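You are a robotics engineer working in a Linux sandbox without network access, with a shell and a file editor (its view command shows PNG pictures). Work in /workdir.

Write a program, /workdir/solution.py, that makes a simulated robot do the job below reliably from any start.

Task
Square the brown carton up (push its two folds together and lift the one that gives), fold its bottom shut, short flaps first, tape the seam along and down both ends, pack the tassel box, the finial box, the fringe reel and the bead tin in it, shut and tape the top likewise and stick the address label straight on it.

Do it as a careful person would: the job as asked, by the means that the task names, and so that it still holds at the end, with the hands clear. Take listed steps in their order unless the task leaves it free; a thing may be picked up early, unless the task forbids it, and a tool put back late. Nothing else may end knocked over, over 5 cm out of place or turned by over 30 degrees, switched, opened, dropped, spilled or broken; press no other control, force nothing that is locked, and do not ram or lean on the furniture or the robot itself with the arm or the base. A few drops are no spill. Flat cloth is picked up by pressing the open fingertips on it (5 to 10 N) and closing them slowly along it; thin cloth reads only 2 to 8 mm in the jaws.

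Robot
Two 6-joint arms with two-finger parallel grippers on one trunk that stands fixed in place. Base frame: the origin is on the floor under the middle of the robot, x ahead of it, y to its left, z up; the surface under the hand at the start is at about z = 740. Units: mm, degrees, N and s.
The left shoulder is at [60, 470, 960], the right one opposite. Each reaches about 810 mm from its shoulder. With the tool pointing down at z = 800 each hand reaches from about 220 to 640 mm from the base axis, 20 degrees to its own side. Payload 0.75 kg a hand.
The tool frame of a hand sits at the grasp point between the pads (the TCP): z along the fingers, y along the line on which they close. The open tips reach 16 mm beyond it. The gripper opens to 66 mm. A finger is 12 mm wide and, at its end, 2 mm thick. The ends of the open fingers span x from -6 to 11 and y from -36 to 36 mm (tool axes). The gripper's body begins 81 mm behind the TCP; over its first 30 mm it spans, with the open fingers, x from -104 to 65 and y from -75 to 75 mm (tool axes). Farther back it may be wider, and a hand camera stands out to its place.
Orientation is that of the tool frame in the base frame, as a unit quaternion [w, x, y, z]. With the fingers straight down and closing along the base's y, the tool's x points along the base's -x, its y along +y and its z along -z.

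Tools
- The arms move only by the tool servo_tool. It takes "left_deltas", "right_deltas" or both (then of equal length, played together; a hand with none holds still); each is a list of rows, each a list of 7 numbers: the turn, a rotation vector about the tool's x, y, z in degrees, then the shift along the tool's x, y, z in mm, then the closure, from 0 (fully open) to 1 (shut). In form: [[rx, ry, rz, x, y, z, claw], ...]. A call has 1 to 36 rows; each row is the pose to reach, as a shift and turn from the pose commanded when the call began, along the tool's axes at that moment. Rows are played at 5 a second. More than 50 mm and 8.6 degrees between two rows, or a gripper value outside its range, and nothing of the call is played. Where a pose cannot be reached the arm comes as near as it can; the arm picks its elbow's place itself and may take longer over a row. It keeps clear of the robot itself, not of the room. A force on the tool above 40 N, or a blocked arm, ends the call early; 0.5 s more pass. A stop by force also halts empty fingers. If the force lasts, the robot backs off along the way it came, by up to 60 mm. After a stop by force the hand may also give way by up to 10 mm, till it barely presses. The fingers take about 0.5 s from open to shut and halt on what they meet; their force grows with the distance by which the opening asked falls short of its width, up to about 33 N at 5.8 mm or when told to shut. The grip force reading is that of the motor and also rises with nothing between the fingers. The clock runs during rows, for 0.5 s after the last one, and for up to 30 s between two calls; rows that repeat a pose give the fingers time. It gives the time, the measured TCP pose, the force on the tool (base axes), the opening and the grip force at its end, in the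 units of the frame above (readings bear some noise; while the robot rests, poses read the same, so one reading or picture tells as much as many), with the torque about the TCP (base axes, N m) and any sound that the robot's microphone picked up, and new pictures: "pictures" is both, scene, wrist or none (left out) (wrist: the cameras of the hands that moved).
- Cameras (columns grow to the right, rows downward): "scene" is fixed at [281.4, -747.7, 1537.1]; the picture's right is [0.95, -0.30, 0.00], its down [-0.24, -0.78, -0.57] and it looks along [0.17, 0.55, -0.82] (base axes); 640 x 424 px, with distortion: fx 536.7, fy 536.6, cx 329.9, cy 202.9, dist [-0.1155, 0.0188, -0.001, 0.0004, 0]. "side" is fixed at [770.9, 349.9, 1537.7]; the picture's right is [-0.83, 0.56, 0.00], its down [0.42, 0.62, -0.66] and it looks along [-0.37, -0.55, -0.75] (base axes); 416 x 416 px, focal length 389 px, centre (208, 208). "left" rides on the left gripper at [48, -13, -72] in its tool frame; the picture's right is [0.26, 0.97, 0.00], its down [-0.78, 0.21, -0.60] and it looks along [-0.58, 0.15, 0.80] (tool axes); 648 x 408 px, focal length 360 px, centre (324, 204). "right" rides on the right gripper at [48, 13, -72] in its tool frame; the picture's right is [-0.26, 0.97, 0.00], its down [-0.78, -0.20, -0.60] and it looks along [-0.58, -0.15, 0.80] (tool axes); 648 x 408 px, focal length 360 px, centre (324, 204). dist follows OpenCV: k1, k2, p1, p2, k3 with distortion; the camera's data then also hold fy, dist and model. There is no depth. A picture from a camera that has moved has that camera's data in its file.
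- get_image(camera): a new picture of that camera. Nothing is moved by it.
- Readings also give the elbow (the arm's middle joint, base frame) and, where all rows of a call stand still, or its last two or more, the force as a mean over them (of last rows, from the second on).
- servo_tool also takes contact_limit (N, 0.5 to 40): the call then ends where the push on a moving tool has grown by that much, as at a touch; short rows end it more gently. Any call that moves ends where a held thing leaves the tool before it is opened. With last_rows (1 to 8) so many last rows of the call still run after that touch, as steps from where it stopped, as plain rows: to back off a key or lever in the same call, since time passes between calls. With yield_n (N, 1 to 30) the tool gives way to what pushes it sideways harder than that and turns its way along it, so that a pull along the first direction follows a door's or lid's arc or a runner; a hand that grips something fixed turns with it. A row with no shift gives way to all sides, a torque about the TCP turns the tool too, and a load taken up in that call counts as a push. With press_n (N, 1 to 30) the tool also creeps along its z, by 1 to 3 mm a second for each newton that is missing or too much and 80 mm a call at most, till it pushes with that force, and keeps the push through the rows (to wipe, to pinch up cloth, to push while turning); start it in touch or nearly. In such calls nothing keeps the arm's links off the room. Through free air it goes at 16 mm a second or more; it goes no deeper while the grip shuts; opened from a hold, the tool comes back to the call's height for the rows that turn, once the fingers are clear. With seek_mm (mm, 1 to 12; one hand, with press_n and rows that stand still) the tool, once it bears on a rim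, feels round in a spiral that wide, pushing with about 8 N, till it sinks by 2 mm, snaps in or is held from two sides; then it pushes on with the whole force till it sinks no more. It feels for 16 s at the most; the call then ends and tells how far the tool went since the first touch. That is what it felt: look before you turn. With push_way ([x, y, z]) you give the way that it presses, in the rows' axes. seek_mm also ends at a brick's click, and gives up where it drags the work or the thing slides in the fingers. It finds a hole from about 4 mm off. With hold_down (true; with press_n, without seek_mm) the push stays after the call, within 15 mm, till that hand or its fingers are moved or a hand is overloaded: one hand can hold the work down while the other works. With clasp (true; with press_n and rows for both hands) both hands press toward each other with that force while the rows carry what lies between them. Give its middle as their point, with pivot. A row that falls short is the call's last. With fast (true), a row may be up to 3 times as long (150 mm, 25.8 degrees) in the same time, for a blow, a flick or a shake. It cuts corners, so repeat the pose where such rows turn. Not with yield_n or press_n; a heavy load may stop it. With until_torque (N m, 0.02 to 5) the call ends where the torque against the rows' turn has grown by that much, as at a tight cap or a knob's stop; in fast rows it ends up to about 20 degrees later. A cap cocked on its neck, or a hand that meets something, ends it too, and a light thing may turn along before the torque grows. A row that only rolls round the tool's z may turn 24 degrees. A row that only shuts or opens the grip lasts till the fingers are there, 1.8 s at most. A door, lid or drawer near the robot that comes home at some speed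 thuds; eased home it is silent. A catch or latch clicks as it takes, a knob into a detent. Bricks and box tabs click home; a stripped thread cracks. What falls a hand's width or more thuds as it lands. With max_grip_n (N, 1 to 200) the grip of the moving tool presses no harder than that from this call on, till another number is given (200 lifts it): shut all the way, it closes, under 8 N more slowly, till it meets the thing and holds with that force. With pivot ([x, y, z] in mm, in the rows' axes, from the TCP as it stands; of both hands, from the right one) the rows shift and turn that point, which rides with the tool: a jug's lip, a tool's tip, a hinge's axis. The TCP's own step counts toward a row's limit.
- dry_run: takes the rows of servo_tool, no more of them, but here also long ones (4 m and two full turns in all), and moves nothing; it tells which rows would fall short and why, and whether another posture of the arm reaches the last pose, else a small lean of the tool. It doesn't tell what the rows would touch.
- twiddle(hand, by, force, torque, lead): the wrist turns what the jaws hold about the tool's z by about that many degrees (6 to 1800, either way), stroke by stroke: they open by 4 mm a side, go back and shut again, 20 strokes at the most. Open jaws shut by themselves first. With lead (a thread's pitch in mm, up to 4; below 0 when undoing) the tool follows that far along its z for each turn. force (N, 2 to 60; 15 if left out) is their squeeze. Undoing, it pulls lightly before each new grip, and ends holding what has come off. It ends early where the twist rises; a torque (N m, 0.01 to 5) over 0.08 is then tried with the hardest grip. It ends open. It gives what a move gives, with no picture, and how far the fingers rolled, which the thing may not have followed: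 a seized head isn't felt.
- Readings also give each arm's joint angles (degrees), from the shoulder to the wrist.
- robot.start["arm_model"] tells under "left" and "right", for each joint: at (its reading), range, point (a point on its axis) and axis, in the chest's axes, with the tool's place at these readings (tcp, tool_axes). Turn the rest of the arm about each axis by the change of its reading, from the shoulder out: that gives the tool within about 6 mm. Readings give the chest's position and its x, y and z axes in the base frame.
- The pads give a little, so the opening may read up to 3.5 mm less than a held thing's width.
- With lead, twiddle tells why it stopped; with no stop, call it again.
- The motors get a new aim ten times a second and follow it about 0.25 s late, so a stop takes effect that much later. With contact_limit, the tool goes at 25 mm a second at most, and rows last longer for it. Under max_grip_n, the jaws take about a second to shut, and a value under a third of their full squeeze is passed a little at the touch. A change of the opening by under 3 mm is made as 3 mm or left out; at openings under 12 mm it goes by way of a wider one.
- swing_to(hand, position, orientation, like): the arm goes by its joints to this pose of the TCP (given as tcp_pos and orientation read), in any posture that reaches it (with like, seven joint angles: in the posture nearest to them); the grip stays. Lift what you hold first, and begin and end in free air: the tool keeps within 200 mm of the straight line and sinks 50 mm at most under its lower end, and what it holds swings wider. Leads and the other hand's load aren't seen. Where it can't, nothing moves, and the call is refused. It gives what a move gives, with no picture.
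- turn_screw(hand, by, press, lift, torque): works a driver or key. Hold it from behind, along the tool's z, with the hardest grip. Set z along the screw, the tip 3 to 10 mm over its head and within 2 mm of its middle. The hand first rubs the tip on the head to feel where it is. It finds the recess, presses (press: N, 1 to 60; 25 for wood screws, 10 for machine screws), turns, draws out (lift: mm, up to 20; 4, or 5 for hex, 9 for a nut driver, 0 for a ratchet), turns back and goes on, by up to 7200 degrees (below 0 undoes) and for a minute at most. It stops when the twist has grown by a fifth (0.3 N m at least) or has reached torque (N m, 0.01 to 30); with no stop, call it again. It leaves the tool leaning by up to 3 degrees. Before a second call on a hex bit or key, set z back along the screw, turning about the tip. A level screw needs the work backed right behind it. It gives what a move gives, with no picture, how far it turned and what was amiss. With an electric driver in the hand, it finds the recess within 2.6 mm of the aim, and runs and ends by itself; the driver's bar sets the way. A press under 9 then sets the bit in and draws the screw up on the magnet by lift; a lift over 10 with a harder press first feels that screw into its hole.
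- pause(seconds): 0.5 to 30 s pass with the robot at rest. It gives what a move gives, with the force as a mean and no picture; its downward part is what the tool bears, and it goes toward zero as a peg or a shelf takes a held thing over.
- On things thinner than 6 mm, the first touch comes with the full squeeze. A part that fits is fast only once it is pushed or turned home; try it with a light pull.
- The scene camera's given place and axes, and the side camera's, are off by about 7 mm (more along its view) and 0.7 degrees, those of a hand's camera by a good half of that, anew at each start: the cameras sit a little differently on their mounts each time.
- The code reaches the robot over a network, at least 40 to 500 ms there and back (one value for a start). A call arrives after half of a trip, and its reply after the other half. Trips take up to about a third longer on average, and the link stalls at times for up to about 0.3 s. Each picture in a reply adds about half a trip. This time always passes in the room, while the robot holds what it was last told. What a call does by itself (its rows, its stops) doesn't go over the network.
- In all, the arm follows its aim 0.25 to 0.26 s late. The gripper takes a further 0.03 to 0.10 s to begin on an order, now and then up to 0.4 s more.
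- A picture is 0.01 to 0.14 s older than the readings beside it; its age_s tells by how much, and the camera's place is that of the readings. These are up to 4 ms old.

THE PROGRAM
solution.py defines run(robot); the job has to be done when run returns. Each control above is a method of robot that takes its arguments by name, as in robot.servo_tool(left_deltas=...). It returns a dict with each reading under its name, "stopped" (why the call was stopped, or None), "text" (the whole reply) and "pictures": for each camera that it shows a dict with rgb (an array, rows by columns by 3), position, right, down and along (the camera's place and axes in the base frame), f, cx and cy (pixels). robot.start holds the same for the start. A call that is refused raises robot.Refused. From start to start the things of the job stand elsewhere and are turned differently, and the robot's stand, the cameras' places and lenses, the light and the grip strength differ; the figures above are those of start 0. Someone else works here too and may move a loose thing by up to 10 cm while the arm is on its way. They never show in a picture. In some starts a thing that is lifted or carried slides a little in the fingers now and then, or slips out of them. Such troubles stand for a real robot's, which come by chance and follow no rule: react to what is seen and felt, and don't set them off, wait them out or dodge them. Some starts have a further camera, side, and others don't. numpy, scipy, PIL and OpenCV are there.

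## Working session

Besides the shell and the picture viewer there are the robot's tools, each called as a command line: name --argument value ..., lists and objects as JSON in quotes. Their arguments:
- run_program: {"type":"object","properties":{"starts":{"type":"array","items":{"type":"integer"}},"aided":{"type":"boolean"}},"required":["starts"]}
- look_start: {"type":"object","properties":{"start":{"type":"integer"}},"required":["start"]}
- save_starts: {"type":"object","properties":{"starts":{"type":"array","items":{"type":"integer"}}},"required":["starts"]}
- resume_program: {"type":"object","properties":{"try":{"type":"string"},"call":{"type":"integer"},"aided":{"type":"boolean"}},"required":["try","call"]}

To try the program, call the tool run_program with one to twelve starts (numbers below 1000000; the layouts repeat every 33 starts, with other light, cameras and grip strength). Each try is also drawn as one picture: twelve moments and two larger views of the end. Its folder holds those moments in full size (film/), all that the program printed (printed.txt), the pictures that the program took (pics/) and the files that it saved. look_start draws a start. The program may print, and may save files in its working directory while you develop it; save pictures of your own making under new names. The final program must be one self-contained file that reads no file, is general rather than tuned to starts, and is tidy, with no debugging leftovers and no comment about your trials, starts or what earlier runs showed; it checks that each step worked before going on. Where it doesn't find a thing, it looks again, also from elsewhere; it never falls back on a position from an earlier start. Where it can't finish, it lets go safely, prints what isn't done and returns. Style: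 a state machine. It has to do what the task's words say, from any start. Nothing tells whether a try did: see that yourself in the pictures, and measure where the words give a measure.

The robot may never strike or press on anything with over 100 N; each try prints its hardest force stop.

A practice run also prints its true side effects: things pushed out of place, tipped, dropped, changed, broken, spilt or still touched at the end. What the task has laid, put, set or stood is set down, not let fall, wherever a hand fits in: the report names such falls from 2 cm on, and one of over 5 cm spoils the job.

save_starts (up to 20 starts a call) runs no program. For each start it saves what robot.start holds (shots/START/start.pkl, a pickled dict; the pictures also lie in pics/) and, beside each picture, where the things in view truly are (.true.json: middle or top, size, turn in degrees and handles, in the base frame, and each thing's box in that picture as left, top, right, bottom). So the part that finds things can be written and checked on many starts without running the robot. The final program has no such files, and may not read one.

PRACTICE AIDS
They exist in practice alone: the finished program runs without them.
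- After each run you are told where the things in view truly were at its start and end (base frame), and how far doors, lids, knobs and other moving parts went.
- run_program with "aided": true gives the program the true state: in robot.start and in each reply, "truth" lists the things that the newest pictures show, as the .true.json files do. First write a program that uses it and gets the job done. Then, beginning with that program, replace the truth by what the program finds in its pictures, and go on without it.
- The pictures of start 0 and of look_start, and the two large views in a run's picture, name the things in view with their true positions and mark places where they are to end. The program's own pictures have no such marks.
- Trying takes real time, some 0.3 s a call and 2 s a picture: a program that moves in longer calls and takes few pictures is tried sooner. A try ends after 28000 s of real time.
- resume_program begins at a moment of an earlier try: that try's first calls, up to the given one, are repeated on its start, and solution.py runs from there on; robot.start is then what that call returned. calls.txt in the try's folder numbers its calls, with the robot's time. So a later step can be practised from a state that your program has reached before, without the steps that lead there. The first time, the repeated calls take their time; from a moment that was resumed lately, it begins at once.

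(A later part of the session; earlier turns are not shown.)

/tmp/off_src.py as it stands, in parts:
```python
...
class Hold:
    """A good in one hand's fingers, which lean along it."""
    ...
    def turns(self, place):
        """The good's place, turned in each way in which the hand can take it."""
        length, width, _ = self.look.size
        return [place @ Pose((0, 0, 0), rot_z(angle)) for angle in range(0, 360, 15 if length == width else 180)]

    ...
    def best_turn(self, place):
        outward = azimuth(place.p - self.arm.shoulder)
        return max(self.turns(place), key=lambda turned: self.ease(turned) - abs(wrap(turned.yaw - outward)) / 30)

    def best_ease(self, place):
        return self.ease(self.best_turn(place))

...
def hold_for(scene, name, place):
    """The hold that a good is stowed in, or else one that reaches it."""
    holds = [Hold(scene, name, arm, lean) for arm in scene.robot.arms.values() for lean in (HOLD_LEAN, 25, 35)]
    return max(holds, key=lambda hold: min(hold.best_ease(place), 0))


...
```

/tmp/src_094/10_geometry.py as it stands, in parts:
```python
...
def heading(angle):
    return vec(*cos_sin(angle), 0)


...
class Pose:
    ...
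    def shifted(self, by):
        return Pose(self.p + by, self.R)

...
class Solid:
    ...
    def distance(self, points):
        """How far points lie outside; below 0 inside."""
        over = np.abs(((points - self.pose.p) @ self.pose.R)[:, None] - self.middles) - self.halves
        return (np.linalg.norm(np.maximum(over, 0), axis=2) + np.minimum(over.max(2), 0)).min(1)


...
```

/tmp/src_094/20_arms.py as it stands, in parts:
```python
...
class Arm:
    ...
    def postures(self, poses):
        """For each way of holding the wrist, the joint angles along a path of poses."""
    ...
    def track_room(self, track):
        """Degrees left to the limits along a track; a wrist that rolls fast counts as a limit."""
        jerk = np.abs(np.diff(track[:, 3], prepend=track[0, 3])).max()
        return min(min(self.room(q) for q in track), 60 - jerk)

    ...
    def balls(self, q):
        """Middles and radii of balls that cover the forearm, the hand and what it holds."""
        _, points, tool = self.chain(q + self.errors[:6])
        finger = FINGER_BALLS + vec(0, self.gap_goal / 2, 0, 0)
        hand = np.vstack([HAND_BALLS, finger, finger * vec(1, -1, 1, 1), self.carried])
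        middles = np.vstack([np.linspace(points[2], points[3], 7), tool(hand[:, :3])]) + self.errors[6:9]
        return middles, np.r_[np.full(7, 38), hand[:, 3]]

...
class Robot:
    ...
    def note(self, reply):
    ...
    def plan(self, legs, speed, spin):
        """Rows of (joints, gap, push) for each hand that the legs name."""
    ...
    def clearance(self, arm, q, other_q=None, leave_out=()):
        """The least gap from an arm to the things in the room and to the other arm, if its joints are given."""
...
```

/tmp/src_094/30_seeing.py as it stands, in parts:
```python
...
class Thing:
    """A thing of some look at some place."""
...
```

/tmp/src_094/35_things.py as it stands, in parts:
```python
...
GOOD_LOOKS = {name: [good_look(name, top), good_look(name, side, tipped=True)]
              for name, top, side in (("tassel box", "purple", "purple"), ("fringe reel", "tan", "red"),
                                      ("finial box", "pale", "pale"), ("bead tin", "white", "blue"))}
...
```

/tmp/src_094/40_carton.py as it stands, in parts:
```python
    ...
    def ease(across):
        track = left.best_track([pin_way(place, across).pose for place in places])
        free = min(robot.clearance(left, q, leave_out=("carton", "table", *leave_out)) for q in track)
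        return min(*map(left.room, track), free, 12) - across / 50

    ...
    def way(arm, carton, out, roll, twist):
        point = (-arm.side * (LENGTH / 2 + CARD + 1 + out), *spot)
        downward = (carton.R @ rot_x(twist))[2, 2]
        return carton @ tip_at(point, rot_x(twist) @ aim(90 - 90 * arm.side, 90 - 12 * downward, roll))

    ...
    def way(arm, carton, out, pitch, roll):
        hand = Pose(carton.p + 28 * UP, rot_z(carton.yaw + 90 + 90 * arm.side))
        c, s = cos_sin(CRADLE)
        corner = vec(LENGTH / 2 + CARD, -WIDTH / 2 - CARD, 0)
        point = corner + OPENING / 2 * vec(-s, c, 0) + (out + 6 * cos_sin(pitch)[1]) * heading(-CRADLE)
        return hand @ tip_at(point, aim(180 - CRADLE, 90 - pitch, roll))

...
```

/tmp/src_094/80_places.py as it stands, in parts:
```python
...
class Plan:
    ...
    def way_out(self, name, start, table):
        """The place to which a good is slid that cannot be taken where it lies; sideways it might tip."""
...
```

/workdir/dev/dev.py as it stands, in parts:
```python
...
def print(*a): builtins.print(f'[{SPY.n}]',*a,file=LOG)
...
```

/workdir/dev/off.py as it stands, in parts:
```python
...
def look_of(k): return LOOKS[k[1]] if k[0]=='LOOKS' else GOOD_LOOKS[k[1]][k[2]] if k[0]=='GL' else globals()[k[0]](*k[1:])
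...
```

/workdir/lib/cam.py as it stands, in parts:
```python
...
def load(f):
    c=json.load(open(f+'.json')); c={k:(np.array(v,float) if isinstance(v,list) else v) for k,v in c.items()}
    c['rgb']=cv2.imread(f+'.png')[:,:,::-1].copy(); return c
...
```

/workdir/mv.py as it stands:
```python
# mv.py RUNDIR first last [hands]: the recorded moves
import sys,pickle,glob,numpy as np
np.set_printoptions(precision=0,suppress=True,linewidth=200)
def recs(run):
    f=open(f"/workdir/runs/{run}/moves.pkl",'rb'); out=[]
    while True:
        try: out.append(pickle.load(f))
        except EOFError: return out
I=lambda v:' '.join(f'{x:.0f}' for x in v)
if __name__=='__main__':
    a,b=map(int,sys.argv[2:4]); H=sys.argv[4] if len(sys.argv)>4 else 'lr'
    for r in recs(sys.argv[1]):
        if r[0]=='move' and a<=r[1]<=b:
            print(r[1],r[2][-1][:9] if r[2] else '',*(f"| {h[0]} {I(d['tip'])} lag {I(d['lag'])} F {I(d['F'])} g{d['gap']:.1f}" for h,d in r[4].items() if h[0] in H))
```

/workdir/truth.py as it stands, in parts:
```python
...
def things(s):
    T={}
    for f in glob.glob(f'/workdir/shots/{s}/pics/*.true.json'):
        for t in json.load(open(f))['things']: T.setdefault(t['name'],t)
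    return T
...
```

```bash
cd /workdir && awk -F'[][]' '$2<=100' runs/096_start205/log.txt | cut -c1-200; python3 mv.py 096_start205 26 85 l | cut -c1-120; ls runs/096_start205/pics | head -60 | tr '\n' ' '; cat runs/096_start205/ck.txt | head -30
```

```text
[0] == survey bottom t=0
[23]    calibrated cpu15 {'carton': None, 'label': None, 'tape gun': None, 'tassel box': None, 'fringe reel': None, 'finial box': None, 'bead tin': None}
[23] == make_room bottom t=38
[26]    see fringe reel [534.2  28.   -0. ] off None  cpu0.1 
[28]    see fringe reel [533.8  27.4   0. ] off None  cpu0.0 
[30] make_room: a fingertip has met something on its way down to the fringe reel
[35] == make_room bottom t=77
[37]    see tassel box [344.1  41.8 169.3] off None  cpu0.0 
[46] == make_room bottom t=100
[48]    see fringe reel [533.9  27.7   0. ] off None  cpu0.0 
[55] make_room: something lies where the fringe reel is to go
[60] == make_room bottom t=130
[63] make_room: something lies where the fringe reel is to go
[68] == make_room bottom t=145
[71] make_room: something lies where the fringe reel is to go
[76] == make_room bottom t=161
[83]    see tassel box [532.  287.7 -14.6] off None  cpu0.0 
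[85]    see finial box [319.9 246.8  73.8] off None  cpu0.0 
[87]    see fringe reel [542.5  17.1  -0. ] off None  cpu0.3 
[89]    see bead tin [434.8 248.   -0. ] off None  cpu0.1 
[89] == make_room bottom t=185
[89] == draw_near bottom t=185
[92] == draw_near bottom t=195
[92] == make_room bottom t=195
[95]    see carton [ 395.5 -151.4   87.     2.3] off None  cpu0.1 ? None
[95] == draw_near bottom t=198
[95] == square_up bottom t=198
27 hover | l 536 28 820 lag 2 0 2 F -10 13 2 g66.0
29 pick | l 534 22 773 lag 1 -5 8 F -6 8 6 g65.6
30 pick | l 532 26 814 lag -2 -2 -4 F 1 -1 -5 g66.0
31  | l 520 26 826 lag -1 1 -4 F 12 -14 -4 g66.0
32  | l 519 25 985 lag -1 -0 -6 F 4 -6 -3 g66.0
34  | l 519 26 985 lag -0 0 -0 F -1 2 -2 g66.0
36 hover | l 345 42 809 lag -0 0 -1 F 5 -10 -4 g66.0
38 pick | l 345 42 759 lag 1 0 2 F 1 -1 4 g66.0
39 pick | l 344 43 746 lag -0 1 1 F -1 2 3 g66.0
40 pick | l 343 42 745 lag -1 0 -0 F 0 0 3 g46.7
41 pick | l 344 41 802 lag -0 -1 -3 F 3 -3 -6 g46.7
42 put | l 531 286 801 lag 1 1 1 F -8 4 1 g46.7
43 put | l 530 288 760 lag 0 3 -1 F 0 -0 3 g46.7
44 put | l 530 288 745 lag 0 3 2 F -7 3 8 g46.7
45 put | l 530 288 745 lag 0 3 2 F -1 1 0 g65.7
46 put | l 531 287 807 lag 1 2 -3 F 1 1 -6 g65.7
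47 hover | l 532 26 819 lag -1 -2 1 F -10 13 2 g65.7
49 pick | l 533 22 773 lag -0 -6 8 F -7 9 7 g65.3
50 pick | l 535 18 767 lag 1 -10 14 F -6 7 9 g65.3
51 pick | l 532 22 757 lag -2 -6 4 F -5 6 3 g47.9
52 pick | l 530 26 806 lag -4 -2 -7 F 0 -2 -5 g47.9
53 put | l 400 329 807 lag -0 1 -1 F -5 0 3 g47.1
54 put | l 408 321 780 lag 8 -7 11 F -9 1 19 g47.2
55 put | l 401 327 818 lag 1 -0 -0 F 2 -2 -6 g47.2
56  | l 395 337 833 lag -0 -0 -1 F 7 -1 -6 g47.2
57  | l 395 337 987 lag -1 -0 -1 F 7 -1 -2 g47.2
59  | l 394 337 988 lag -0 0 0 F -1 0 -1 g47.2
61 put | l 532 25 809 lag -2 -3 1 F -9 11 2 g47.2
62 put | l 535 23 779 lag 1 -5 10 F -8 10 8 g47.2
63 put | l 531 26 812 lag -3 -1 -6 F 1 -0 -6 g47.2
64  | l 519 31 823 lag -1 2 -6 F 8 -8 -6 g47.2
65  | l 519 30 983 lag -1 0 -9 F 6 -8 -2 g47.2
67  | l 519 30 985 lag 0 0 2 F -4 7 -1 g47.2
69 put | l 400 327 808 lag 0 -0 -0 F -6 0 2 g47.1
70 put | l 406 320 779 lag 6 -7 10 F -4 -3 17 g47.3
71 put | l 401 327 817 lag 1 -0 -1 F -1 -2 -7 g47.3
72  | l 394 337 833 lag -1 -1 -1 F 7 -3 -6 g47.3
73  | l 394 337 987 lag -0 0 -1 F 6 -2 -1 g47.3
75  | l 395 337 988 lag 0 0 1 F -1 -0 1 g47.3
77 put | l 531 24 811 lag -3 -4 3 F -10 11 1 g47.3
78 put | l 535 24 777 lag 1 -4 8 F -7 10 7 g47.3
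79 put | l 541 19 775 lag 7 -9 24 F -4 4 13 g47.4
80 put | l 541 17 776 lag 7 -10 25 F 0 0 -0 g65.9
81 put | l 530 25 813 lag -4 -3 -5 F -0 -1 -6 g66.0
82 look_from | l 475 311 1118 lag 1 -0 -2 F 11 -2 5 g66.0
84 look_from | l 285 283 1122 lag -0 1 2 F 6 -1 4 g66.0
000_left.json 000_left.png 000_right.json 000_right.png 000_scene.json 000_scene.png 000_side.json 000_side.png 005_left.json 005_left.png 006_right.json 006_right.png 008_left.json 008_left.png 009_right.json 009_right.png 012_left.json 012_left.png 013_right.json 013_right.png 015_left.json 015_left.png 016_right.json 016_right.png 020_left.json 020_left.png 021_right.json 021_right.png 024_left.json 024_left.png 025_right.json 025_right.png 028_left.json 028_left.png 029_right.json 029_right.png 033_left.json 033_left.png 036_left.json 036_left.png 047_left.json 047_left.png 062_left.json 062_left.png 106_left.json 106_left.png 108_left.json 108_left.png 110_left.json 110_left.png 112_left.json 112_left.png 118_left.json 118_left.png 119_right.json 119_right.png 129_left.json 129_left.png 130_right.json 130_right.png 0 0.0 survey
23 38.4 make_room
35 77.0 make_room
46 99.8 make_room
60 130.2 make_room
68 145.3 make_room
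76 161.0 make_room
89 185.3 make_room
89 185.3 draw_near
92 195.1 draw_near
92 195.1 make_room
95 198.3 draw_near
95 198.3 square_up
101 221.5 square_up
111 247.0 square_up
114 251.0 stand_up
119 272.7 stand_up
124 284.8 fold_short
131 311.8 fold_long
148 369.6 tape
186 467.8 put_gun_back
193 489.9 check_tape
199 503.4 turn_over
212 549.8 turn_over
215 555.7 pack
235 615.2 pack
250 640.6 pack
261 666.7 pack
```

```bash
cd /workdir && python3 mv.py 096_start205 262 293 l | cut -c1-120; ls runs/096_start205/pics | tail -22 | tr '\n' ' '; cat pic.py
```

```text
262 look_from | l 329 214 1080 lag 0 -1 1 F 8 -5 2 g64.4
265 slide | l 329 215 1079 lag -0 -0 0 F 6 -4 0 g14.3
266 slide | l 544 17 871 lag 2 -0 3 F 4 -2 2 g14.3
267 slide | l 497 20 791 lag 9 3 7 F 12 -8 0 g14.2
268 slide | l 486 17 867 lag -1 -0 -1 F -0 1 -5 g66.0
269 hover | l 489 18 820 lag 1 1 2 F 2 -1 4 g66.0
271 hover | l 490 27 819 lag 1 1 1 F -12 12 0 g66.0
273 slide | l 490 25 820 lag 1 -1 2 F -6 6 0 g14.3
274 slide | l 486 22 880 lag -1 -1 -4 F 12 -10 -2 g14.3
275 slide | l 538 5 796 lag -1 2 -4 F 3 -3 -4 g14.3
276 slide | l 538 4 880 lag -1 -0 -4 F 1 -1 -6 g66.0
277 hover | l 540 4 829 lag 1 0 3 F -13 15 1 g66.0
279 look_from | l 405 139 1128 lag 1 -2 -2 F 12 -9 6 g66.0
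281 slide | l 403 141 1129 lag -1 0 -1 F -0 -1 -3 g13.9
282 slide | l 532 2 883 lag -1 2 -1 F -5 5 2 g13.9
283 slide | l 589 -1 807 lag 2 -1 7 F 1 -0 -2 g13.9
284 slide | l 588 -0 883 lag 1 -0 -1 F 19 -16 -2 g65.6
285 slide | l 588 1 889 lag 1 0 5 F -6 4 -4 g13.8
286 slide | l 588 1 889 lag 1 0 5 F -5 3 -4 g13.8
287 slide | l 533 21 792 lag -3 2 -8 F 7 -7 -6 g13.8
288 slide | l 537 19 881 lag 1 0 -3 F 2 -1 -5 g65.6
289 hover | l 538 20 828 lag 2 1 2 F -9 10 0 g65.6
291 look_from | l 406 147 1128 lag -1 0 -1 F 11 -8 6 g65.6
293  | l 341 379 1001 lag 1 -1 1 F 6 -2 2 g65.6
282_right.json 282_right.png 284_left.json 284_left.png 297_left.json 297_left.png 309_left.json 309_left.png 310_right.json 310_right.png 316_left.json 316_left.png 318_left.json 318_left.png 325_left.json 325_left.png 327_left.json 327_left.png 338_left.json 338_left.png 340_left.json 340_left.png # pic.py RUN call.. [-c cols] [-s scale]: montage of the pictures taken at these calls -> v/m.png
import sys,glob,re; from mont import mont
def files(run):
    calls=[int(l.split()[0]) for l in open(f'/workdir/runs/{run}/calls.txt') if 'get_image' in l]
    f=sorted((x for x in glob.glob(f'/workdir/runs/{run}/pics/*.png') if not x.split('/')[-1].startswith('000')),key=lambda x:int(x.split('/')[-1].split('_')[0]))
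    return dict(zip(calls[-len(f):],f))
if __name__=='__main__':
    a=sys.argv[1:]; cols,sc=2,1.0; out=[]
    while a:
        x=a.pop(0)
        if x=='-c': cols=int(a.pop(0))
        elif x=='-s': sc=float(a.pop(0))
        elif 'start' in x: F=files(x)
        else: out.append(F[int(x)])
    mont('/workdir/v/m.png',out,cols,sc)
```

```bash
cd /workdir && python3 pic.py 096_start205 26 28 48 87 270 272 280 292 -c 2 -s 0.9
```

```text
(no output)
```

View /workdir/v/m.png

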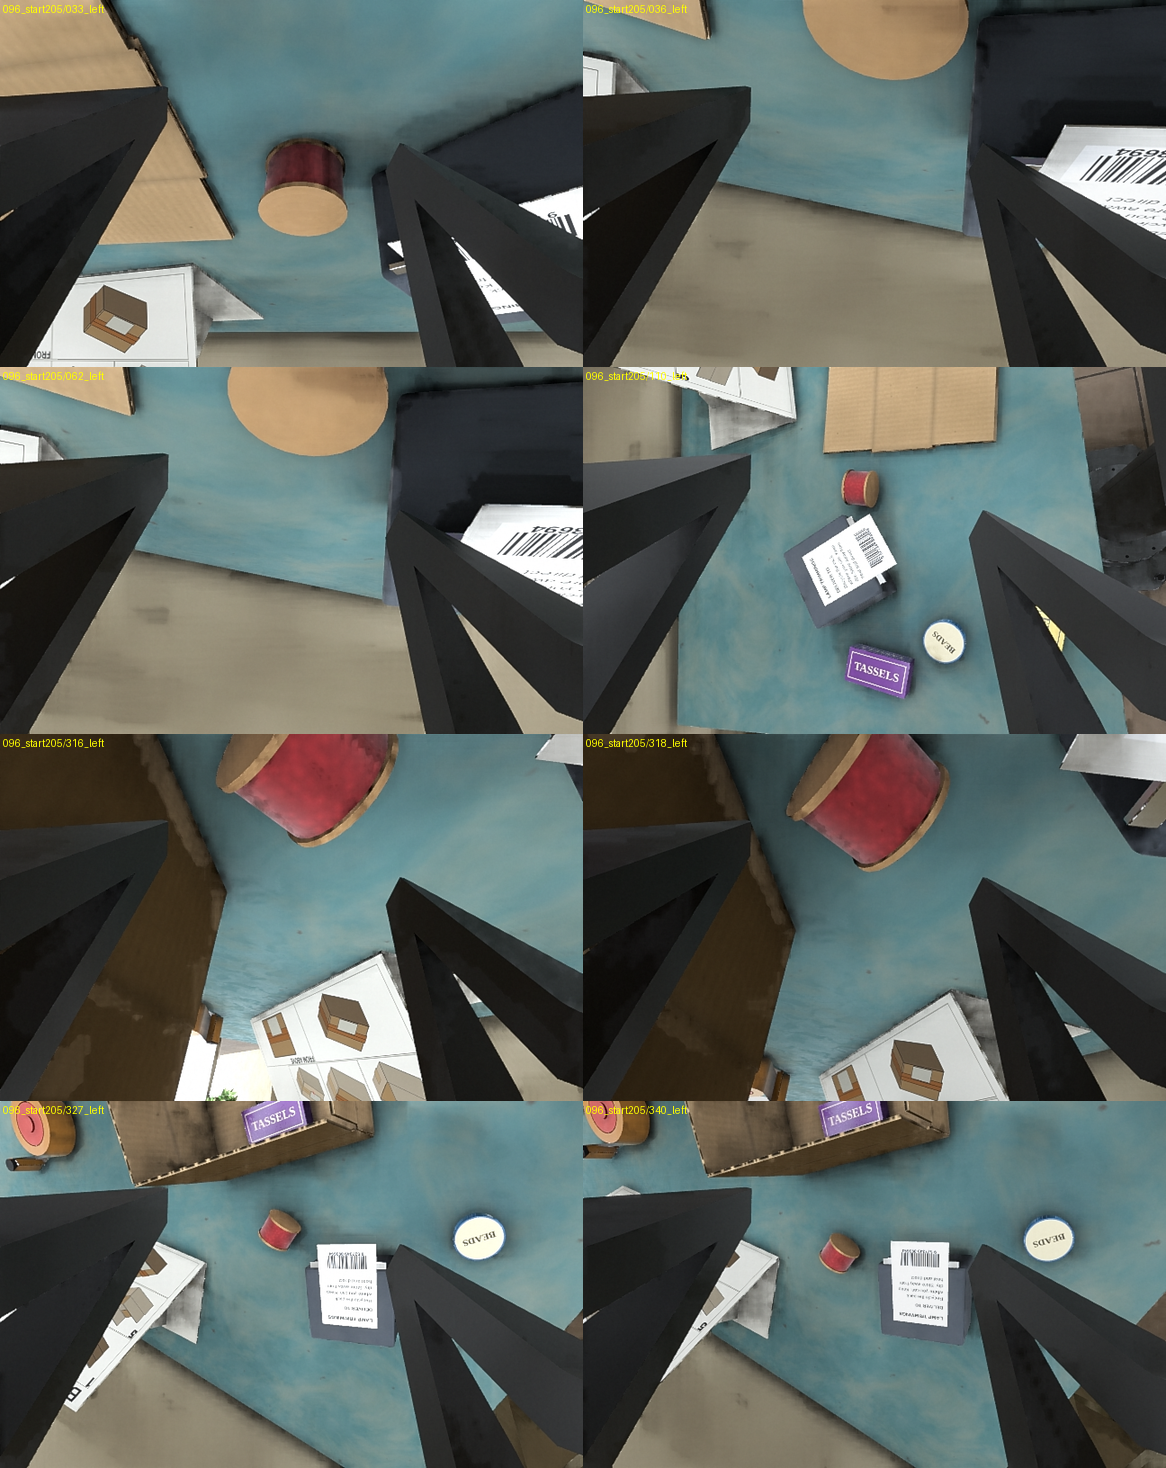

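```bash
cd /workdir && cat mv.py dev/off.py; sed -n 1,200p dev/dev.py
```

```text
# mv.py RUNDIR first last [hands]: the recorded moves
import sys,pickle,glob,numpy as np
np.set_printoptions(precision=0,suppress=True,linewidth=200)
def recs(run):
    f=open(f"/workdir/runs/{run}/moves.pkl",'rb'); out=[]
    while True:
        try: out.append(pickle.load(f))
        except EOFError: return out
I=lambda v:' '.join(f'{x:.0f}' for x in v)
if __name__=='__main__':
    a,b=map(int,sys.argv[2:4]); H=sys.argv[4] if len(sys.argv)>4 else 'lr'
    for r in recs(sys.argv[1]):
        if r[0]=='move' and a<=r[1]<=b:
            print(r[1],r[2][-1][:9] if r[2] else '',*(f"| {h[0]} {I(d['tip'])} lag {I(d['lag'])} F {I(d['F'])} g{d['gap']:.1f}" for h,d in r[4].items() if h[0] in H))
# offline: loads the sources
import glob,pickle,json,sys,time
_src=''.join(open(f).read()+'\n' for f in sorted(glob.glob('/workdir/src/[1-8]*.py')))
open('/tmp/off_src.py','w').write(_src); exec(compile(_src,'/tmp/off_src.py','exec'))
np.set_printoptions(precision=1,suppress=True,linewidth=220)
def overlay(shot,sightings,scale=1):
    im=np.ascontiguousarray((shot.rgb[:,:,::-1]*255).astype(np.uint8)); im[~shot.free]//=2
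    im=cv2.resize(im,None,fx=scale,fy=scale,interpolation=cv2.INTER_CUBIC)
    for s in sightings:
        if s.shot is not shot or not len(s.found): continue
        P=shot.project(s.points(np.vstack(s.thing.parts())))
        for p,q,m in zip(P,s.found,s.misses()):
            a,b=[tuple(np.round(((x+.5)*scale-.5)*4).astype(int).tolist()) for x in(p,q)]
            cv2.line(im,a,b,(0,0,255),1,shift=2); cv2.circle(im,a,4,(0,255,0) if abs(m)<2 else (0,0,255),-1,shift=2)
    return im
def sheet(ims,cols,out='/workdir/v/a.png',scale=1):
    ims=[cv2.resize(i,None,fx=scale,fy=scale,interpolation=cv2.INTER_AREA) for i in ims]
    while len(ims)%cols: ims.append(ims[0]*0)
    cv2.imwrite(out,np.vstack([np.hstack(ims[i:i+cols]) for i in range(0,len(ims),cols)]))
NOBALLS=(np.zeros((0,3)),np.zeros(0))
def survey(s,run=54):
    out,T=pickle.load(open(f'/workdir/runs/{run:03d}_start{s}/survey.pkl','rb')); arms={h:Arm(h) for h in HANDS}; shots=[]
    for h,q,p,oq,_ in out:
        a=arms[h]; a.read=q; o=arms[HANDS[h=='left']]; shots.append(Shot(a,p,o.balls(oq)))
    return arms,shots,T
STARTS=(18,1,4,6,7,9,20,21)
def calibrated(s):
    arms,shots,T=survey(s); E,V=pickle.load(open('/tmp/cal54.pkl','rb'))[s]
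    for h in HANDS: arms[h].errors=E[h].copy()
    return arms,shots,T,V
TN={'label':'address label','carton':'brown carton','tape gun':'red tape gun',**{g:g for g in GOODS}}
def report(th,T):
    o=[]
    for n,t in th.items():
        if TN[n] not in T: continue
        u=T[TN[n]]; dy=wrap(t.values[2]-u['yaw']-{'carton':180,'label':90}.get(n,0),180 if 'box' in n else 360) if t.spread[2]>1 else 0
        o.append(f'{n[:4]} {t.values[0]-u["centre"][0]:.0f} {t.values[1]-u["centre"][1]:.0f} {dy:.1f}')
    return ' | '.join(o)
from PIL import Image
def look_of(k): return LOOKS[k[1]] if k[0]=='LOOKS' else GOOD_LOOKS[k[1]][k[2]] if k[0]=='GL' else globals()[k[0]](*k[1:])
def records(run):
    out=[]
    with open(f'/workdir/runs/{run}/moves.pkl','rb') as f:
        while True:
            try: out.append(pickle.load(f))
            except EOFError: return out
def load_run(run):
    "shots by call number, and the 'see' records"
    R=records(run); shots={}
    J={tuple(json.load(open(f))['position']):f for f in sorted(glob.glob(f'/workdir/runs/{run}/pics/*.json')) if f.endswith(('left.json','right.json')) and 'true' not in f}
    K=np.array(list(J)); F=list(J.values())
    class Lazy(dict):
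        def __missing__(s,n):
            _,_,h,q,e,p,balls,T=next(r for r in R if r[0]=='shot' and r[1]==n)
            a=Arm(h); a.read=q; a.errors=e.copy(); f=F[np.argmin(np.abs(K-p['position']).sum(1))]
            sh=Shot(a,dict(p,rgb=np.array(Image.open(f[:-4]+'png').convert('RGB'))),balls); sh.truth=T; s.greys.setdefault(h,[]).extend(a.greys); a.greys=s.greys[h]; sh.file=f[:-4]+'png'; s[n]=sh; return sh
    L=Lazy(); L.greys={}; [L[r[1]] for r in [r for r in R if r[0]=='shot'][:14]]
    return L,[r for r in R if r[0]=='see']
def others_of(see):
    o=[]
    for k,v in see[6].values():
        t=Thing(look_of(k),*v[:3]); t.values=v.copy(); o.append(t)
    return o
def wire(im,shot,parts,c=(0,255,255)):
    for part in parts:
        cv2.polylines(im,[cv2.convexHull(np.round(shot.project(part)).astype(np.int32))],True,c,1)
    return im
# ---------------------------------------------------------------- dev wrapper (not part of the final program)
import pickle, glob, sys, traceback, builtins, time as _time
np.set_printoptions(precision=1,suppress=True,linewidth=200)
LOG=open('log.txt','a',buffering=1); REC=open('moves.pkl','ab',buffering=0)
def print(*a): builtins.print(f'[{SPY.n}]',*a,file=LOG)
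TN={'label':'address label','carton':'brown carton','tape gun':'red tape gun',**{g:g for g in GOODS}}
STACK=[]; CFG=dict(fallback=False,stop=None,peek=True,calls=650,real=6000); T0=_time.time()
class Spy:
    def __init__(s,r): s.r=r; s.start=r.start; s.Refused=r.Refused; s.n=s.moved=0; s.t=0; s.truth={}; s.when={}; s.see(r.start)
    def see(s,r):
        s.t=r.get('time',s.t)
        if r.get('pictures'):
            T={t['name']:t for t in r.get('truth',[])}; I=T.get('brown carton inside')
            if I and 'brown carton' not in T:
                x,y,z=I['top']; h=heading(I['yaw']+90)
                for z0,k,zf,tilt in ((828.5,45,742,0),(748,86.75,792,90),(921,-86.75,876,90)):
                    if abs(z-z0)<2.6: T['brown carton']=dict(centre=[x+k*h[0],y+k*h[1],zf],yaw=I['yaw'],tilt=tilt)
            for n,t in T.items(): s.truth[n]=t; s.when[n]=s.n
    def __getattr__(s,k):
        def f(**kw):
            s.n+=1
            if s.n>CFG['calls'] or _time.time()-T0>CFG['real']: print('LIMIT'); raise Stop
            try: r=getattr(s.r,k)(**kw)
            except s.Refused as e: print('   REFUSED',k,str(e)[:200]); raise
            s.see(r); s.last=r
            if k!='get_image': s.moved=s.n
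            ex=[l for l in r['text'].split('\n') if not l.startswith(('time','left_','right_','chest','right joints','left joints','stops so far','taken'))]
            if ex: print('   !',STACK[-1:],[e[:150] for e in ex])
            return r
        return f
    def fresh(s): return {n:t for n,t in s.truth.items() if s.when.get(n,1e9)>=s.moved}
def keyed(fn):
    f=globals()[fn]
    def g(*a):
        l=f(*a); l.key=(fn,*a); return l
    globals()[fn]=g
keyed('lying_look'); keyed('sheet_look'); keyed('standing_look')
for _n,_L in GOOD_LOOKS.items():
    for _i,_l in enumerate(_L): _l.key=('GL',_n,_i)
for _n,_l in LOOKS.items(): _l.key=('LOOKS',_n)
def look_of(k): return LOOKS[k[1]] if k[0]=='LOOKS' else GOOD_LOOKS[k[1]][k[2]] if k[0]=='GL' else globals()[k[0]](*k[1:])
class Pk(pickle.Pickler):
    def persistent_id(s,o):
        if isinstance(o,Look): return ('look',o.key)
        if isinstance(o,Spy): return ('spy',)
        if isinstance(o,Shot): return ('none',)
        if isinstance(o,type) and globals().get(o.__name__) is o and o.__module__==Pose.__module__: return ('cls',o.__name__)
class Unpk(pickle.Unpickler):
    def persistent_load(s,k): return look_of(k[1]) if k[0]=='look' else SPY if k[0]=='spy' else None if k[0]=='none' else globals()[k[1]]
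def true_carton(T):
    "(kind, x, y, yaw, wall, upper flaps by name)"
    F=T.get('brown carton')
    if not F: return None
    now={''.join(w[0] for w in n[13:].replace(' flap','').split()):t['now'] for n,t in T.items() if 'now' in t and n.startswith('brown')}
    wall=now.get('lw',now.get('rw',90)); yaw=wrap(F['yaw']+180-90)+90
    if F['tilt']<20: return 'lying',*F['centre'][:2],yaw,wall,now
    if abs(F['tilt']-90)>15: return 'tilted',*F['centre'][:2],yaw,wall,now
    end='bottom' if F['centre'][2]>835 else 'top'; c,s=cos_sin(wall)
    p=on_table(*F['centre'][:2],yaw)((-c*85,(s*85+1.75)*(1 if end=='top' else -1),0))
    return end,*p[:2].round(1).tolist(),yaw,wall,now
def say_carton(T):
    c=true_carton(T)
    return '? '+str(T.get('brown carton left wall',{}).get('now')) if not c else f'{c[0]} {c[1]:.0f} {c[2]:.0f} {c[3]:.0f} z{T["brown carton"]["centre"][2]:.0f} t{T["brown carton"]["tilt"]} '+' '.join(f'{k}={v:.0f}' for k,v in sorted(c[5].items()) if k not in('bw','rw'))
def true_thing(name,T):
    if name=='carton':
        c=true_carton(T)
        if not c or c[0]=='tilted': return None
        if c[0]=='lying': t=Thing(lying_look(c[4],1),*c[1:4]); return t
        e=c[0][0]; f=[c[5].get(k+e,45) for k in 'flbr']; t=Thing(standing_look(c[0],(f[1]+f[3])/2,f[0],f[2]),*c[1:4]); return t
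    u=T.get(TN[name])
    return u and Thing(LOOKS[name],*u['centre'][:2],wrap(u['yaw']+90*(name=='label')) if len(LOOKS[name].yaws)>1 else 0)
def off_truth(name,thing,T):
    u=true_thing(name,T)
    if not u or not thing: return u,None
    d=thing.values[:3]-u.values[:3]-(T.get('gauge') or {}).get('d',0); d[2]=wrap(d[2],180 if 'box' in name else 360)
    return u,d
_snap=snap
def snap(robot,arm):
    shot=_snap(robot,arm); shot.n=SPY.n; o=robot.other(arm); p=dict(SPY.last['pictures'][arm.name]); p.pop('rgb')
    pickle.dump(('shot',SPY.n,arm.name,arm.read,arm.errors.copy(),p,o.balls(o.read),SPY.fresh()),REC); return shot
_see=Scene.see
def see(s,name,shots,looks=None):
    exp=s[name].values.copy() if name in s.things else None; t0=_time.process_time()
    pickle.dump(('see',SPY.n,name,[h.n for h in shots],[l.key for l in looks or [LOOKS[name]]],exp,{n:(t.look.key,t.values.copy()) for n,t in s.things.items() if n!=name}),REC)
    ok=_see(s,name,shots,looks); T=SPY.fresh(); u,d=off_truth(name,s[name] if ok else None,T)
    print(f'   see {name}',s[name].values if ok else 'NOT FOUND','off',d,'TIPPED'*(ok and s[name].look.key[0]=='GL'),f'cpu{_time.process_time()-t0:.1f}',say_carton(T) if name=='carton' else '')
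    if u and (d is None or np.abs(d).max()>9 or len(u.values)!=len(s[name].values)):
        print('   VISION FAIL',name,u.values)
        if CFG['fallback']: s.note(name,u); return True
    return ok
Scene.see=see
_calibrate=calibrate
def calibrate(shots,arms):
    t0=_time.process_time(); seen=_calibrate(shots,arms)
    print(f'   calibrated cpu{_time.process_time()-t0:.0f}',{n:off_truth(n,t,SPY.truth)[1] for n,t in seen.items()}); pickle.dump({**{TN[n]:dict(centre=list(t.values[:2]),yaw=t.values[2]-{'carton':180,'label':90}.get(n,0)) for n,t in seen.items()},**SPY.truth},open('truth0.pkl','wb'))
    if 'brown carton' in SPY.truth: SPY.truth['gauge']=dict(d=off_truth('carton',seen['carton'],SPY.truth)[1])
    return seen
_move=Robot.move
def move(s,*legs,**kw):
    n0=SPY.n
    try: return _move(s,*legs,**kw)
    finally: pickle.dump(('move',SPY.n,tuple(STACK),sys._getframe(1).f_lineno,{h:dict(tip=a.pose((0,0,TIP)),goal=a.goal,lag=a.pose(a.point)-a.aimed(a.point),turn=rotvec_of(a.pose.R@a.aimed.R.T),F=a.force,push=a.push,gap=a.gap,q=a.read) for h,a in s.arms.items()}),REC)
Robot.move=move
def peek(tag):
    if CFG['peek']:
        for c in ('scene','side'):
            if c in SPY.start.get('pictures',{}) or CFG.get('side'): SPY.get_image(camera=c)
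        print(f'   after {tag}:',say_carton(SPY.fresh()))
def traced(owner,fn,look=False):
    f=getattr(owner,fn) if owner else globals()[fn]
    def g(*a,**k):
        STACK.append(fn)
        try: return f(*a,**k)
        finally:
            STACK.pop()
            if look: peek(fn)
    setattr(owner,fn,g) if owner else globals().__setitem__(fn,g)
for _f in 'drag_carton start_folds square_carton turn_carton slide_carton fold_short_flaps fold_long_flaps tape_seam stow take_label stick_label'.split(): traced(None,_f,True)
def with_shot(fn,opening):
    f=globals()[fn]
    def g(robot,*a):
        r=f(robot,*a)
        if CFG['peek']:
            if opening: robot.set_gap(robot.left,OPENING)
            snap(robot,robot.right); snap(robot,robot.left); print('   extra shot after',fn)
        return r
    globals()[fn]=g
for _f in 'take_gun feel_handle return_gun hover_over_gun look_from hold_down'.split(): traced(None,_f)
for _f in 'hover pick put slide'.split(): traced(Hold,_f)
class Stop(Exception): pass
def told(fn):
    f=globals()[fn]
    def g(*a):
        r=f(*a); print('   ',fn,r); return r
    globals()[fn]=g
told('is_shut'); told('tape_share'); told('fold_short_flaps'); told('tape_seam'); told('feel_handle'); told('show_label')
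def stated(name):
    f=getattr(Job,name)
    def g(s):
        print(f'== {name} {s.end} t={SPY.t:.0f}')
        if CFG['stop'] in ((name,s.end),name): raise Stop
        Pk(open(f'ck{SPY.n}.pkl','wb')).dump((s,name,SPY.n,SPY.truth,SPY.when)); builtins.print(SPY.n,SPY.t,name,file=open('ck.txt','a'))
        return f(s)
    g.__name__=name; setattr(Job,name,g)
_names=[n for n in Job.__dict__]
for _n in _names[_names.index('survey'):]:
    if callable(getattr(Job,_n)) and not _n.startswith('_'): stated(_n)
def run(robot):
    global SPY
    SPY=Spy(robot)
    try:
        if robot.start.get('time',1)>0.5:
            C=[]
            for l in open('/workdir/dev/resume.txt'):
                r,n=l.split(); C+=[(abs(float(x.split()[1])-SPY.t),r,n) for x in open(f'/workdir/runs/{r}/ck.txt') if x.split()[0]==n]
            _,r,n=min(C); CFG['side']=bool(glob.glob(f'/workdir/runs/{r}/pics/*side.png'))
            job,name,SPY.n,SPY.truth,SPY.when=Unpk(open(f'/workdir/runs/{r}/ck{n}.pkl','rb')).load(); print('resumed',r,n); [a.__dict__.setdefault('greys',[]) for a in job.robot.arms.values()]
            for k,v in Job(type('L',(),{'start':pickle.load(open('/workdir/shots/0/start.pkl','rb'))})).__dict__.items(): job.__dict__.setdefault(k,v)
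            if isinstance(job.packed,list): job.packed={n:GOODS[n][2] for n in job.packed}
            if job.hold and not hasattr(job.hold,'look'): h=job.hold; h.look=LOOKS[h.name]; h.level=GOODS[h.name][2]-25
            if 'experiment' in globals(): return experiment(job)
            if CFG.get('relook'): job.doubts=job.doubts or [job.scene['carton'].look]
            job.survey=getattr(job,CFG.get('state',name))
        else: job=Job(SPY)
        job.run()
        print(f'END t={SPY.t:.0f}',say_carton(SPY.truth))
    except Stop: print('STOPPED')
    except Exception: print('CRASH',traceback.format_exc()[-900:])
```

```bash
cd /workdir && cat > dev/t20.py <<'E'
# pick statistics: lag at 12 above, lag at the bottom, gap
import glob,sys,numpy as np
from mv import recs
rows=[]
for run in sorted(glob.glob('runs/09[2-6]_*')):
    run=run[5:]; R=recs(run); name=None; seq=[]
    for r in R:
        if r[0]=='see' and r[2] not in('carton','label','tape gun'): name=r[2]
        if r[0]=='move':
            if r[2] and r[2][-1]=='pick': seq.append(r)
            else:
                if len(seq)>=3:
                    h=min('left right'.split(),key=lambda h:seq[0][4][h]['tip'][2])
                    rows.append((run,seq[0][1],name,h,seq[0][4][h]['lag'],seq[1][4][h]['lag'],seq[2][4][h]['gap'],seq[1][4][h]['tip'][2]))
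                elif seq: print('short',run,seq[0][1],name)
                seq=[]
np.set_printoptions(precision=1,suppress=True,linewidth=200)
print(len(rows))
for n in sorted({r[2] for r in rows}):
    g=np.sort([r[6] for r in rows if r[2]==n]); print(n,len(g),g[:8],np.median(g),g[-3:])
for r in sorted(rows,key=lambda r:-np.linalg.norm(r[5]))[:22]: print(*r)
print()
for r in sorted(rows,key=lambda r:-np.linalg.norm(r[4]))[:12]: print(*r)
E
PYTHONPATH=. python3 dev/t20.py
```

```text
short 092_start156 27 tassel box
short 096_start205 29 fringe reel
413
bead tin 72 [49.8 49.8 49.8 49.9 49.9 49.9 49.9 49.9] 50.349999999999994 [51.5 51.5 51.6]
finial box 101 [44.3 44.3 44.3 44.3 44.3 44.3 44.3 44.3] 44.4 [44.5 44.6 44.6]
fringe reel 114 [47.6 47.6 47.7 47.7 47.7 47.7 47.7 47.7] 48.3 [49.3 49.3 49.6]
tassel box 126 [46.5 46.5 46.5 46.5 46.5 46.6 46.6 46.6] 46.8 [47. 47. 47.]
096_start205 49 fringe reel left [-0.5 -6.   7.7] [ 1.1 -9.6 14.3] 47.9 767.2960868804217
092_start149 203 fringe reel left [-0.3 -3.4  2.4] [-3.1 -6.3  4.4] 48.9 757.4308381550976
092_start155 38 fringe reel left [-2.9 -2.7  1. ] [-2.6 -3.6  3.5] 47.9 756.4954640822966
093_start165 49 fringe reel left [-3.2 -3.9  1.3] [-2.9 -4.   2.1] 48.7 755.1191675641953
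094_start176 49 fringe reel left [-3.  -1.9  2.6] [-3.  -2.6  2.5] 47.9 755.480979635222
095_start186 38 fringe reel left [ 0.1 -3.3  2.6] [-0.3 -3.2  3.3] 48.6 756.3326727072512
092_start154 49 bead tin left [-4.4 -1.2 -1.1] [-4.4 -1.6  0.4] 50.3 749.3660901855974
096_start207 83 bead tin left [-3.  -2.8  1.4] [-4.2 -2.   0.1] 50.0 749.0942710639281
092_start150 38 fringe reel left [-3.2 -2.8  0. ] [-3.2 -2.9  1.5] 49.3 754.4595944581597
094_start180 49 fringe reel left [-3.1 -2.1 -0.5] [-2.2 -3.   2.4] 48.3 755.4326828517052
093_start165 38 tassel box left [-3.1 -2.8  1.4] [-3.1 -2.6  1.7] 46.8 746.6786385222783
092_start154 228 finial box left [-1.4  1.4 -0.6] [-2.4  3.4 -1. ] 44.4 748.9601806700152
095_start192 211 fringe reel left [-0.1 -0.9 -0.2] [-3.6 -0.2 -2. ] 47.9 750.9536124909145
093_start164 38 fringe reel left [-2.5 -2.3  1.4] [-2.4 -2.5  2.3] 47.9 755.3300839218623
096_start204 49 fringe reel left [-2.5 -2.5  0.8] [-2.4 -2.7  2.1] 47.9 755.0586734765632
093_start167 209 tassel box left [1.8 2.3 2.4] [1.7 2.5 2.8] 46.9 747.7941087990364
093_start171 65 fringe reel left [-2.  -2.7  1.8] [-1.6 -3.   2.2] 48.1 755.2090759794148
096_start203 343 fringe reel left [-3.4 -1.6  1.8] [-3.8 -1.1  0.6] 49.3 753.6497176644662
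093_start172 38 tassel box left [-2.8 -0.5 -0.8] [-4.  -0.2  0. ] 47.0 745.0294924062592
092_start153 38 fringe reel left [-1.8 -2.5  0.9] [-1.7 -3.2  1.6] 48.6 754.6061889705884
096_start199 51 fringe reel left [-2.  -2.1  1.9] [-3.3 -1.6  1.4] 47.7 754.3979134877768
092_start160 191 tassel box left [-1.2 -0.5 -1.3] [-3.3 -1.  -1.7] 46.8 743.2558637565911

096_start205 49 fringe reel left [-0.5 -6.   7.7] [ 1.1 -9.6 14.3] 47.9 767.2960868804217
093_start165 49 fringe reel left [-3.2 -3.9  1.3] [-2.9 -4.   2.1] 48.7 755.1191675641953
092_start157 51 tassel box right [-2.5  3.4  2.7] [-2.8  2.1  0.7] 46.7 745.6560180394545
092_start154 49 bead tin left [-4.4 -1.2 -1.1] [-4.4 -1.6  0.4] 50.3 749.3660901855974
094_start176 49 fringe reel left [-3.  -1.9  2.6] [-3.  -2.6  2.5] 47.9 755.480979635222
093_start165 38 tassel box left [-3.1 -2.8  1.4] [-3.1 -2.6  1.7] 46.8 746.6786385222783
096_start207 83 bead tin left [-3.  -2.8  1.4] [-4.2 -2.   0.1] 50.0 749.0942710639281
094_start179 49 tassel box left [-3.7 -2.2  0.4] [-3.1 -1.5  0.4] 46.8 745.4098761227688
092_start150 38 fringe reel left [-3.2 -2.8  0. ] [-3.2 -2.9  1.5] 49.3 754.4595944581597
095_start186 38 fringe reel left [ 0.1 -3.3  2.6] [-0.3 -3.2  3.3] 48.6 756.3326727072512
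092_start149 203 fringe reel left [-0.3 -3.4  2.4] [-3.1 -6.3  4.4] 48.9 757.4308381550976
096_start203 343 fringe reel left [-3.4 -1.6  1.8] [-3.8 -1.1  0.6] 49.3 753.6497176644662
```

```bash
cd /workdir && cat > dev/ck.py <<'E'
# offline: load a checkpointed job
exec(open('/workdir/dev/off.py').read())
class _U(pickle.Unpickler):
    def persistent_load(s,k):
        if k[0]=='look':
            l=look_of(k[1]); l.key=k[1]; return l
        return None if k[0] in('spy','none') else globals()[k[1]]
def job_at(run,n): return _U(open(f'/workdir/runs/{run}/ck{n}.pkl','rb')).load()[0]
E
cat > /tmp/a.py <<'E'
exec(open('/workdir/dev/ck.py').read())
job=job_at('096_start205',46); sc=job.scene; name='fringe reel'
place=sc[name].place; print(sc[name].values, sc['label'].values)
for arm in job.robot.arms.values():
  for lean in (15,25,35):
    h=Hold(sc,name,arm,lean); t=h.best_turn(place)
    tr=max(arm.postures([h.way(t,a).pose for a in (0,65)]),key=lambda t:t[0][4])
    print(arm.name,lean,round(t.yaw),round(h.ease(t),1),'room',round(arm.track_room(tr),1),'free',round(job.robot.clearance(arm,tr[0],leave_out=(name,'table')),1),tr[0])
h=hold_for(sc,name,place); arm=h.arm; t=h.best_turn(place)
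for a in (0,6,12,18,24,30,40):
    q=max(arm.postures([h.way(t,a).pose]),key=lambda t:t[0][4])[0]
    m,r=arm.balls(q); g=job.robot.things['label'].distance(m)-r; print(a,g.min().round(1),g.argmin(),m[g.argmin()])
end=job.plan.way_out(name,place,job.table); print('way out',end.p,hold_for(sc,name,end).best_ease(end))
job=job_at('096_start205',261); sc=job.scene
for v in ((487.1,22.7,-12.9),(532.6,.1,-13.2)):
    sc.note(name,Thing(GOOD_LOOKS[name][1],*v)); place=sc[name].place
    for arm in job.robot.arms.values():
      for lean in (15,25,35):
        h=Hold(sc,name,arm,lean)
        for t in h.turns(place):
            tr=max(arm.postures([h.way(t,a).pose for a in (0,65)]),key=lambda t:t[0][4])
            m,r=arm.balls(tr[0]); G={n:(s.distance(m)-r).min().round(0) for n,s in job.robot.things.items() if n not in(name,'table')}
            if arm.name=='left': print(arm.name,lean,round(t.yaw),round(h.ease(t),1),'room',round(arm.track_room(tr),1),min(G.items(),key=lambda x:x[1]))
    for w in range(0,360,20):
        e=place.shifted(55*heading(w)); print(w,round(hold_for(sc,name,e).best_ease(e)),end='; ')
    print()
E
python3 /tmp/a.py
```

```text
[533.8  27.4   0. ] [547.4 132.9  25. ]
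left 15 -15 -6.7 room -0.9 free -6.7 [45.9 70.9 27.1 -9.7 70.1 33.6]
left 25 0 -4.7 room 4.6 free -4.7 [ 49.5  65.4  40.8 -23.6  59.7  59.3]
left 35 0 3.1 room 8.7 free 3.1 [ 52.   61.3  53.1 -38.6  49.5  73.6]
right 15 45 -13.6 room -8.6 free 24.1 [46.6 78.6 11.3 -0.5 75.2  0.3]
right 25 45 -4.7 room 0.3 free 27.8 [46.7 69.7 31.7 -0.9 53.7  0.7]
right 35 45 4.3 room 9.3 free 22.1 [46.8 60.7 54.  -2.  30.5  1.8]
0 3.1 19 [489.1  70.4 816.9]
6 2.2 18 [504.6  67.4 800.8]
12 -2.3 18 [504.6  67.4 806.8]
18 -5.0 18 [504.6  67.4 812.8]
24 -4.6 18 [504.6  67.4 818.8]
30 -1.2 18 [504.6  67.4 824.8]
40 1.8 17 [518.9  64.4 814.3]
way out [478.8  27.4 740. ] 9.210025452016076
left 15 -13 -16.2 room 10.7 ('carton', np.float64(-16.0))
left 15 167 -13.2 room -8.2 ('carton', np.float64(-8.0))
left 25 -13 -28.9 room 16.2 ('carton', np.float64(-29.0))
left 25 167 -14.2 room -9.2 ('label', np.float64(-10.0))
left 35 -13 -41.8 room 18.9 ('carton', np.float64(-42.0))
left 35 167 -15.7 room -10.7 ('label', np.float64(-14.0))
0 -2; 20 -9; 40 -8; 60 -5; 80 -4; 100 4; 120 -13; 140 -13; 160 -16; 180 -23; 200 -26; 220 -26; 240 -25; 260 -26; 280 -18; 300 -14; 320 -13; 340 -2; 
left 15 -13 -13.1 room -8.1 ('carton', np.float64(7.0))
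left 15 167 -13.2 room -8.2 ('label', np.float64(1.0))
left 25 -13 -3.2 room 3.2 ('carton', np.float64(-3.0))
left 25 167 -14.3 room -9.2 ('label', np.float64(-14.0))
left 35 -13 -22.7 room 9.5 ('carton', np.float64(-23.0))
left 35 167 -20.9 room -10.6 ('label', np.float64(-21.0))
0 -9; 20 -9; 40 -13; 60 -13; 80 -13; 100 -6; 120 -1; 140 -6; 160 -14; 180 -16; 200 -19; 220 -24; 240 -22; 260 -17; 280 -13; 300 -11; 320 -13; 340 -13; 
```

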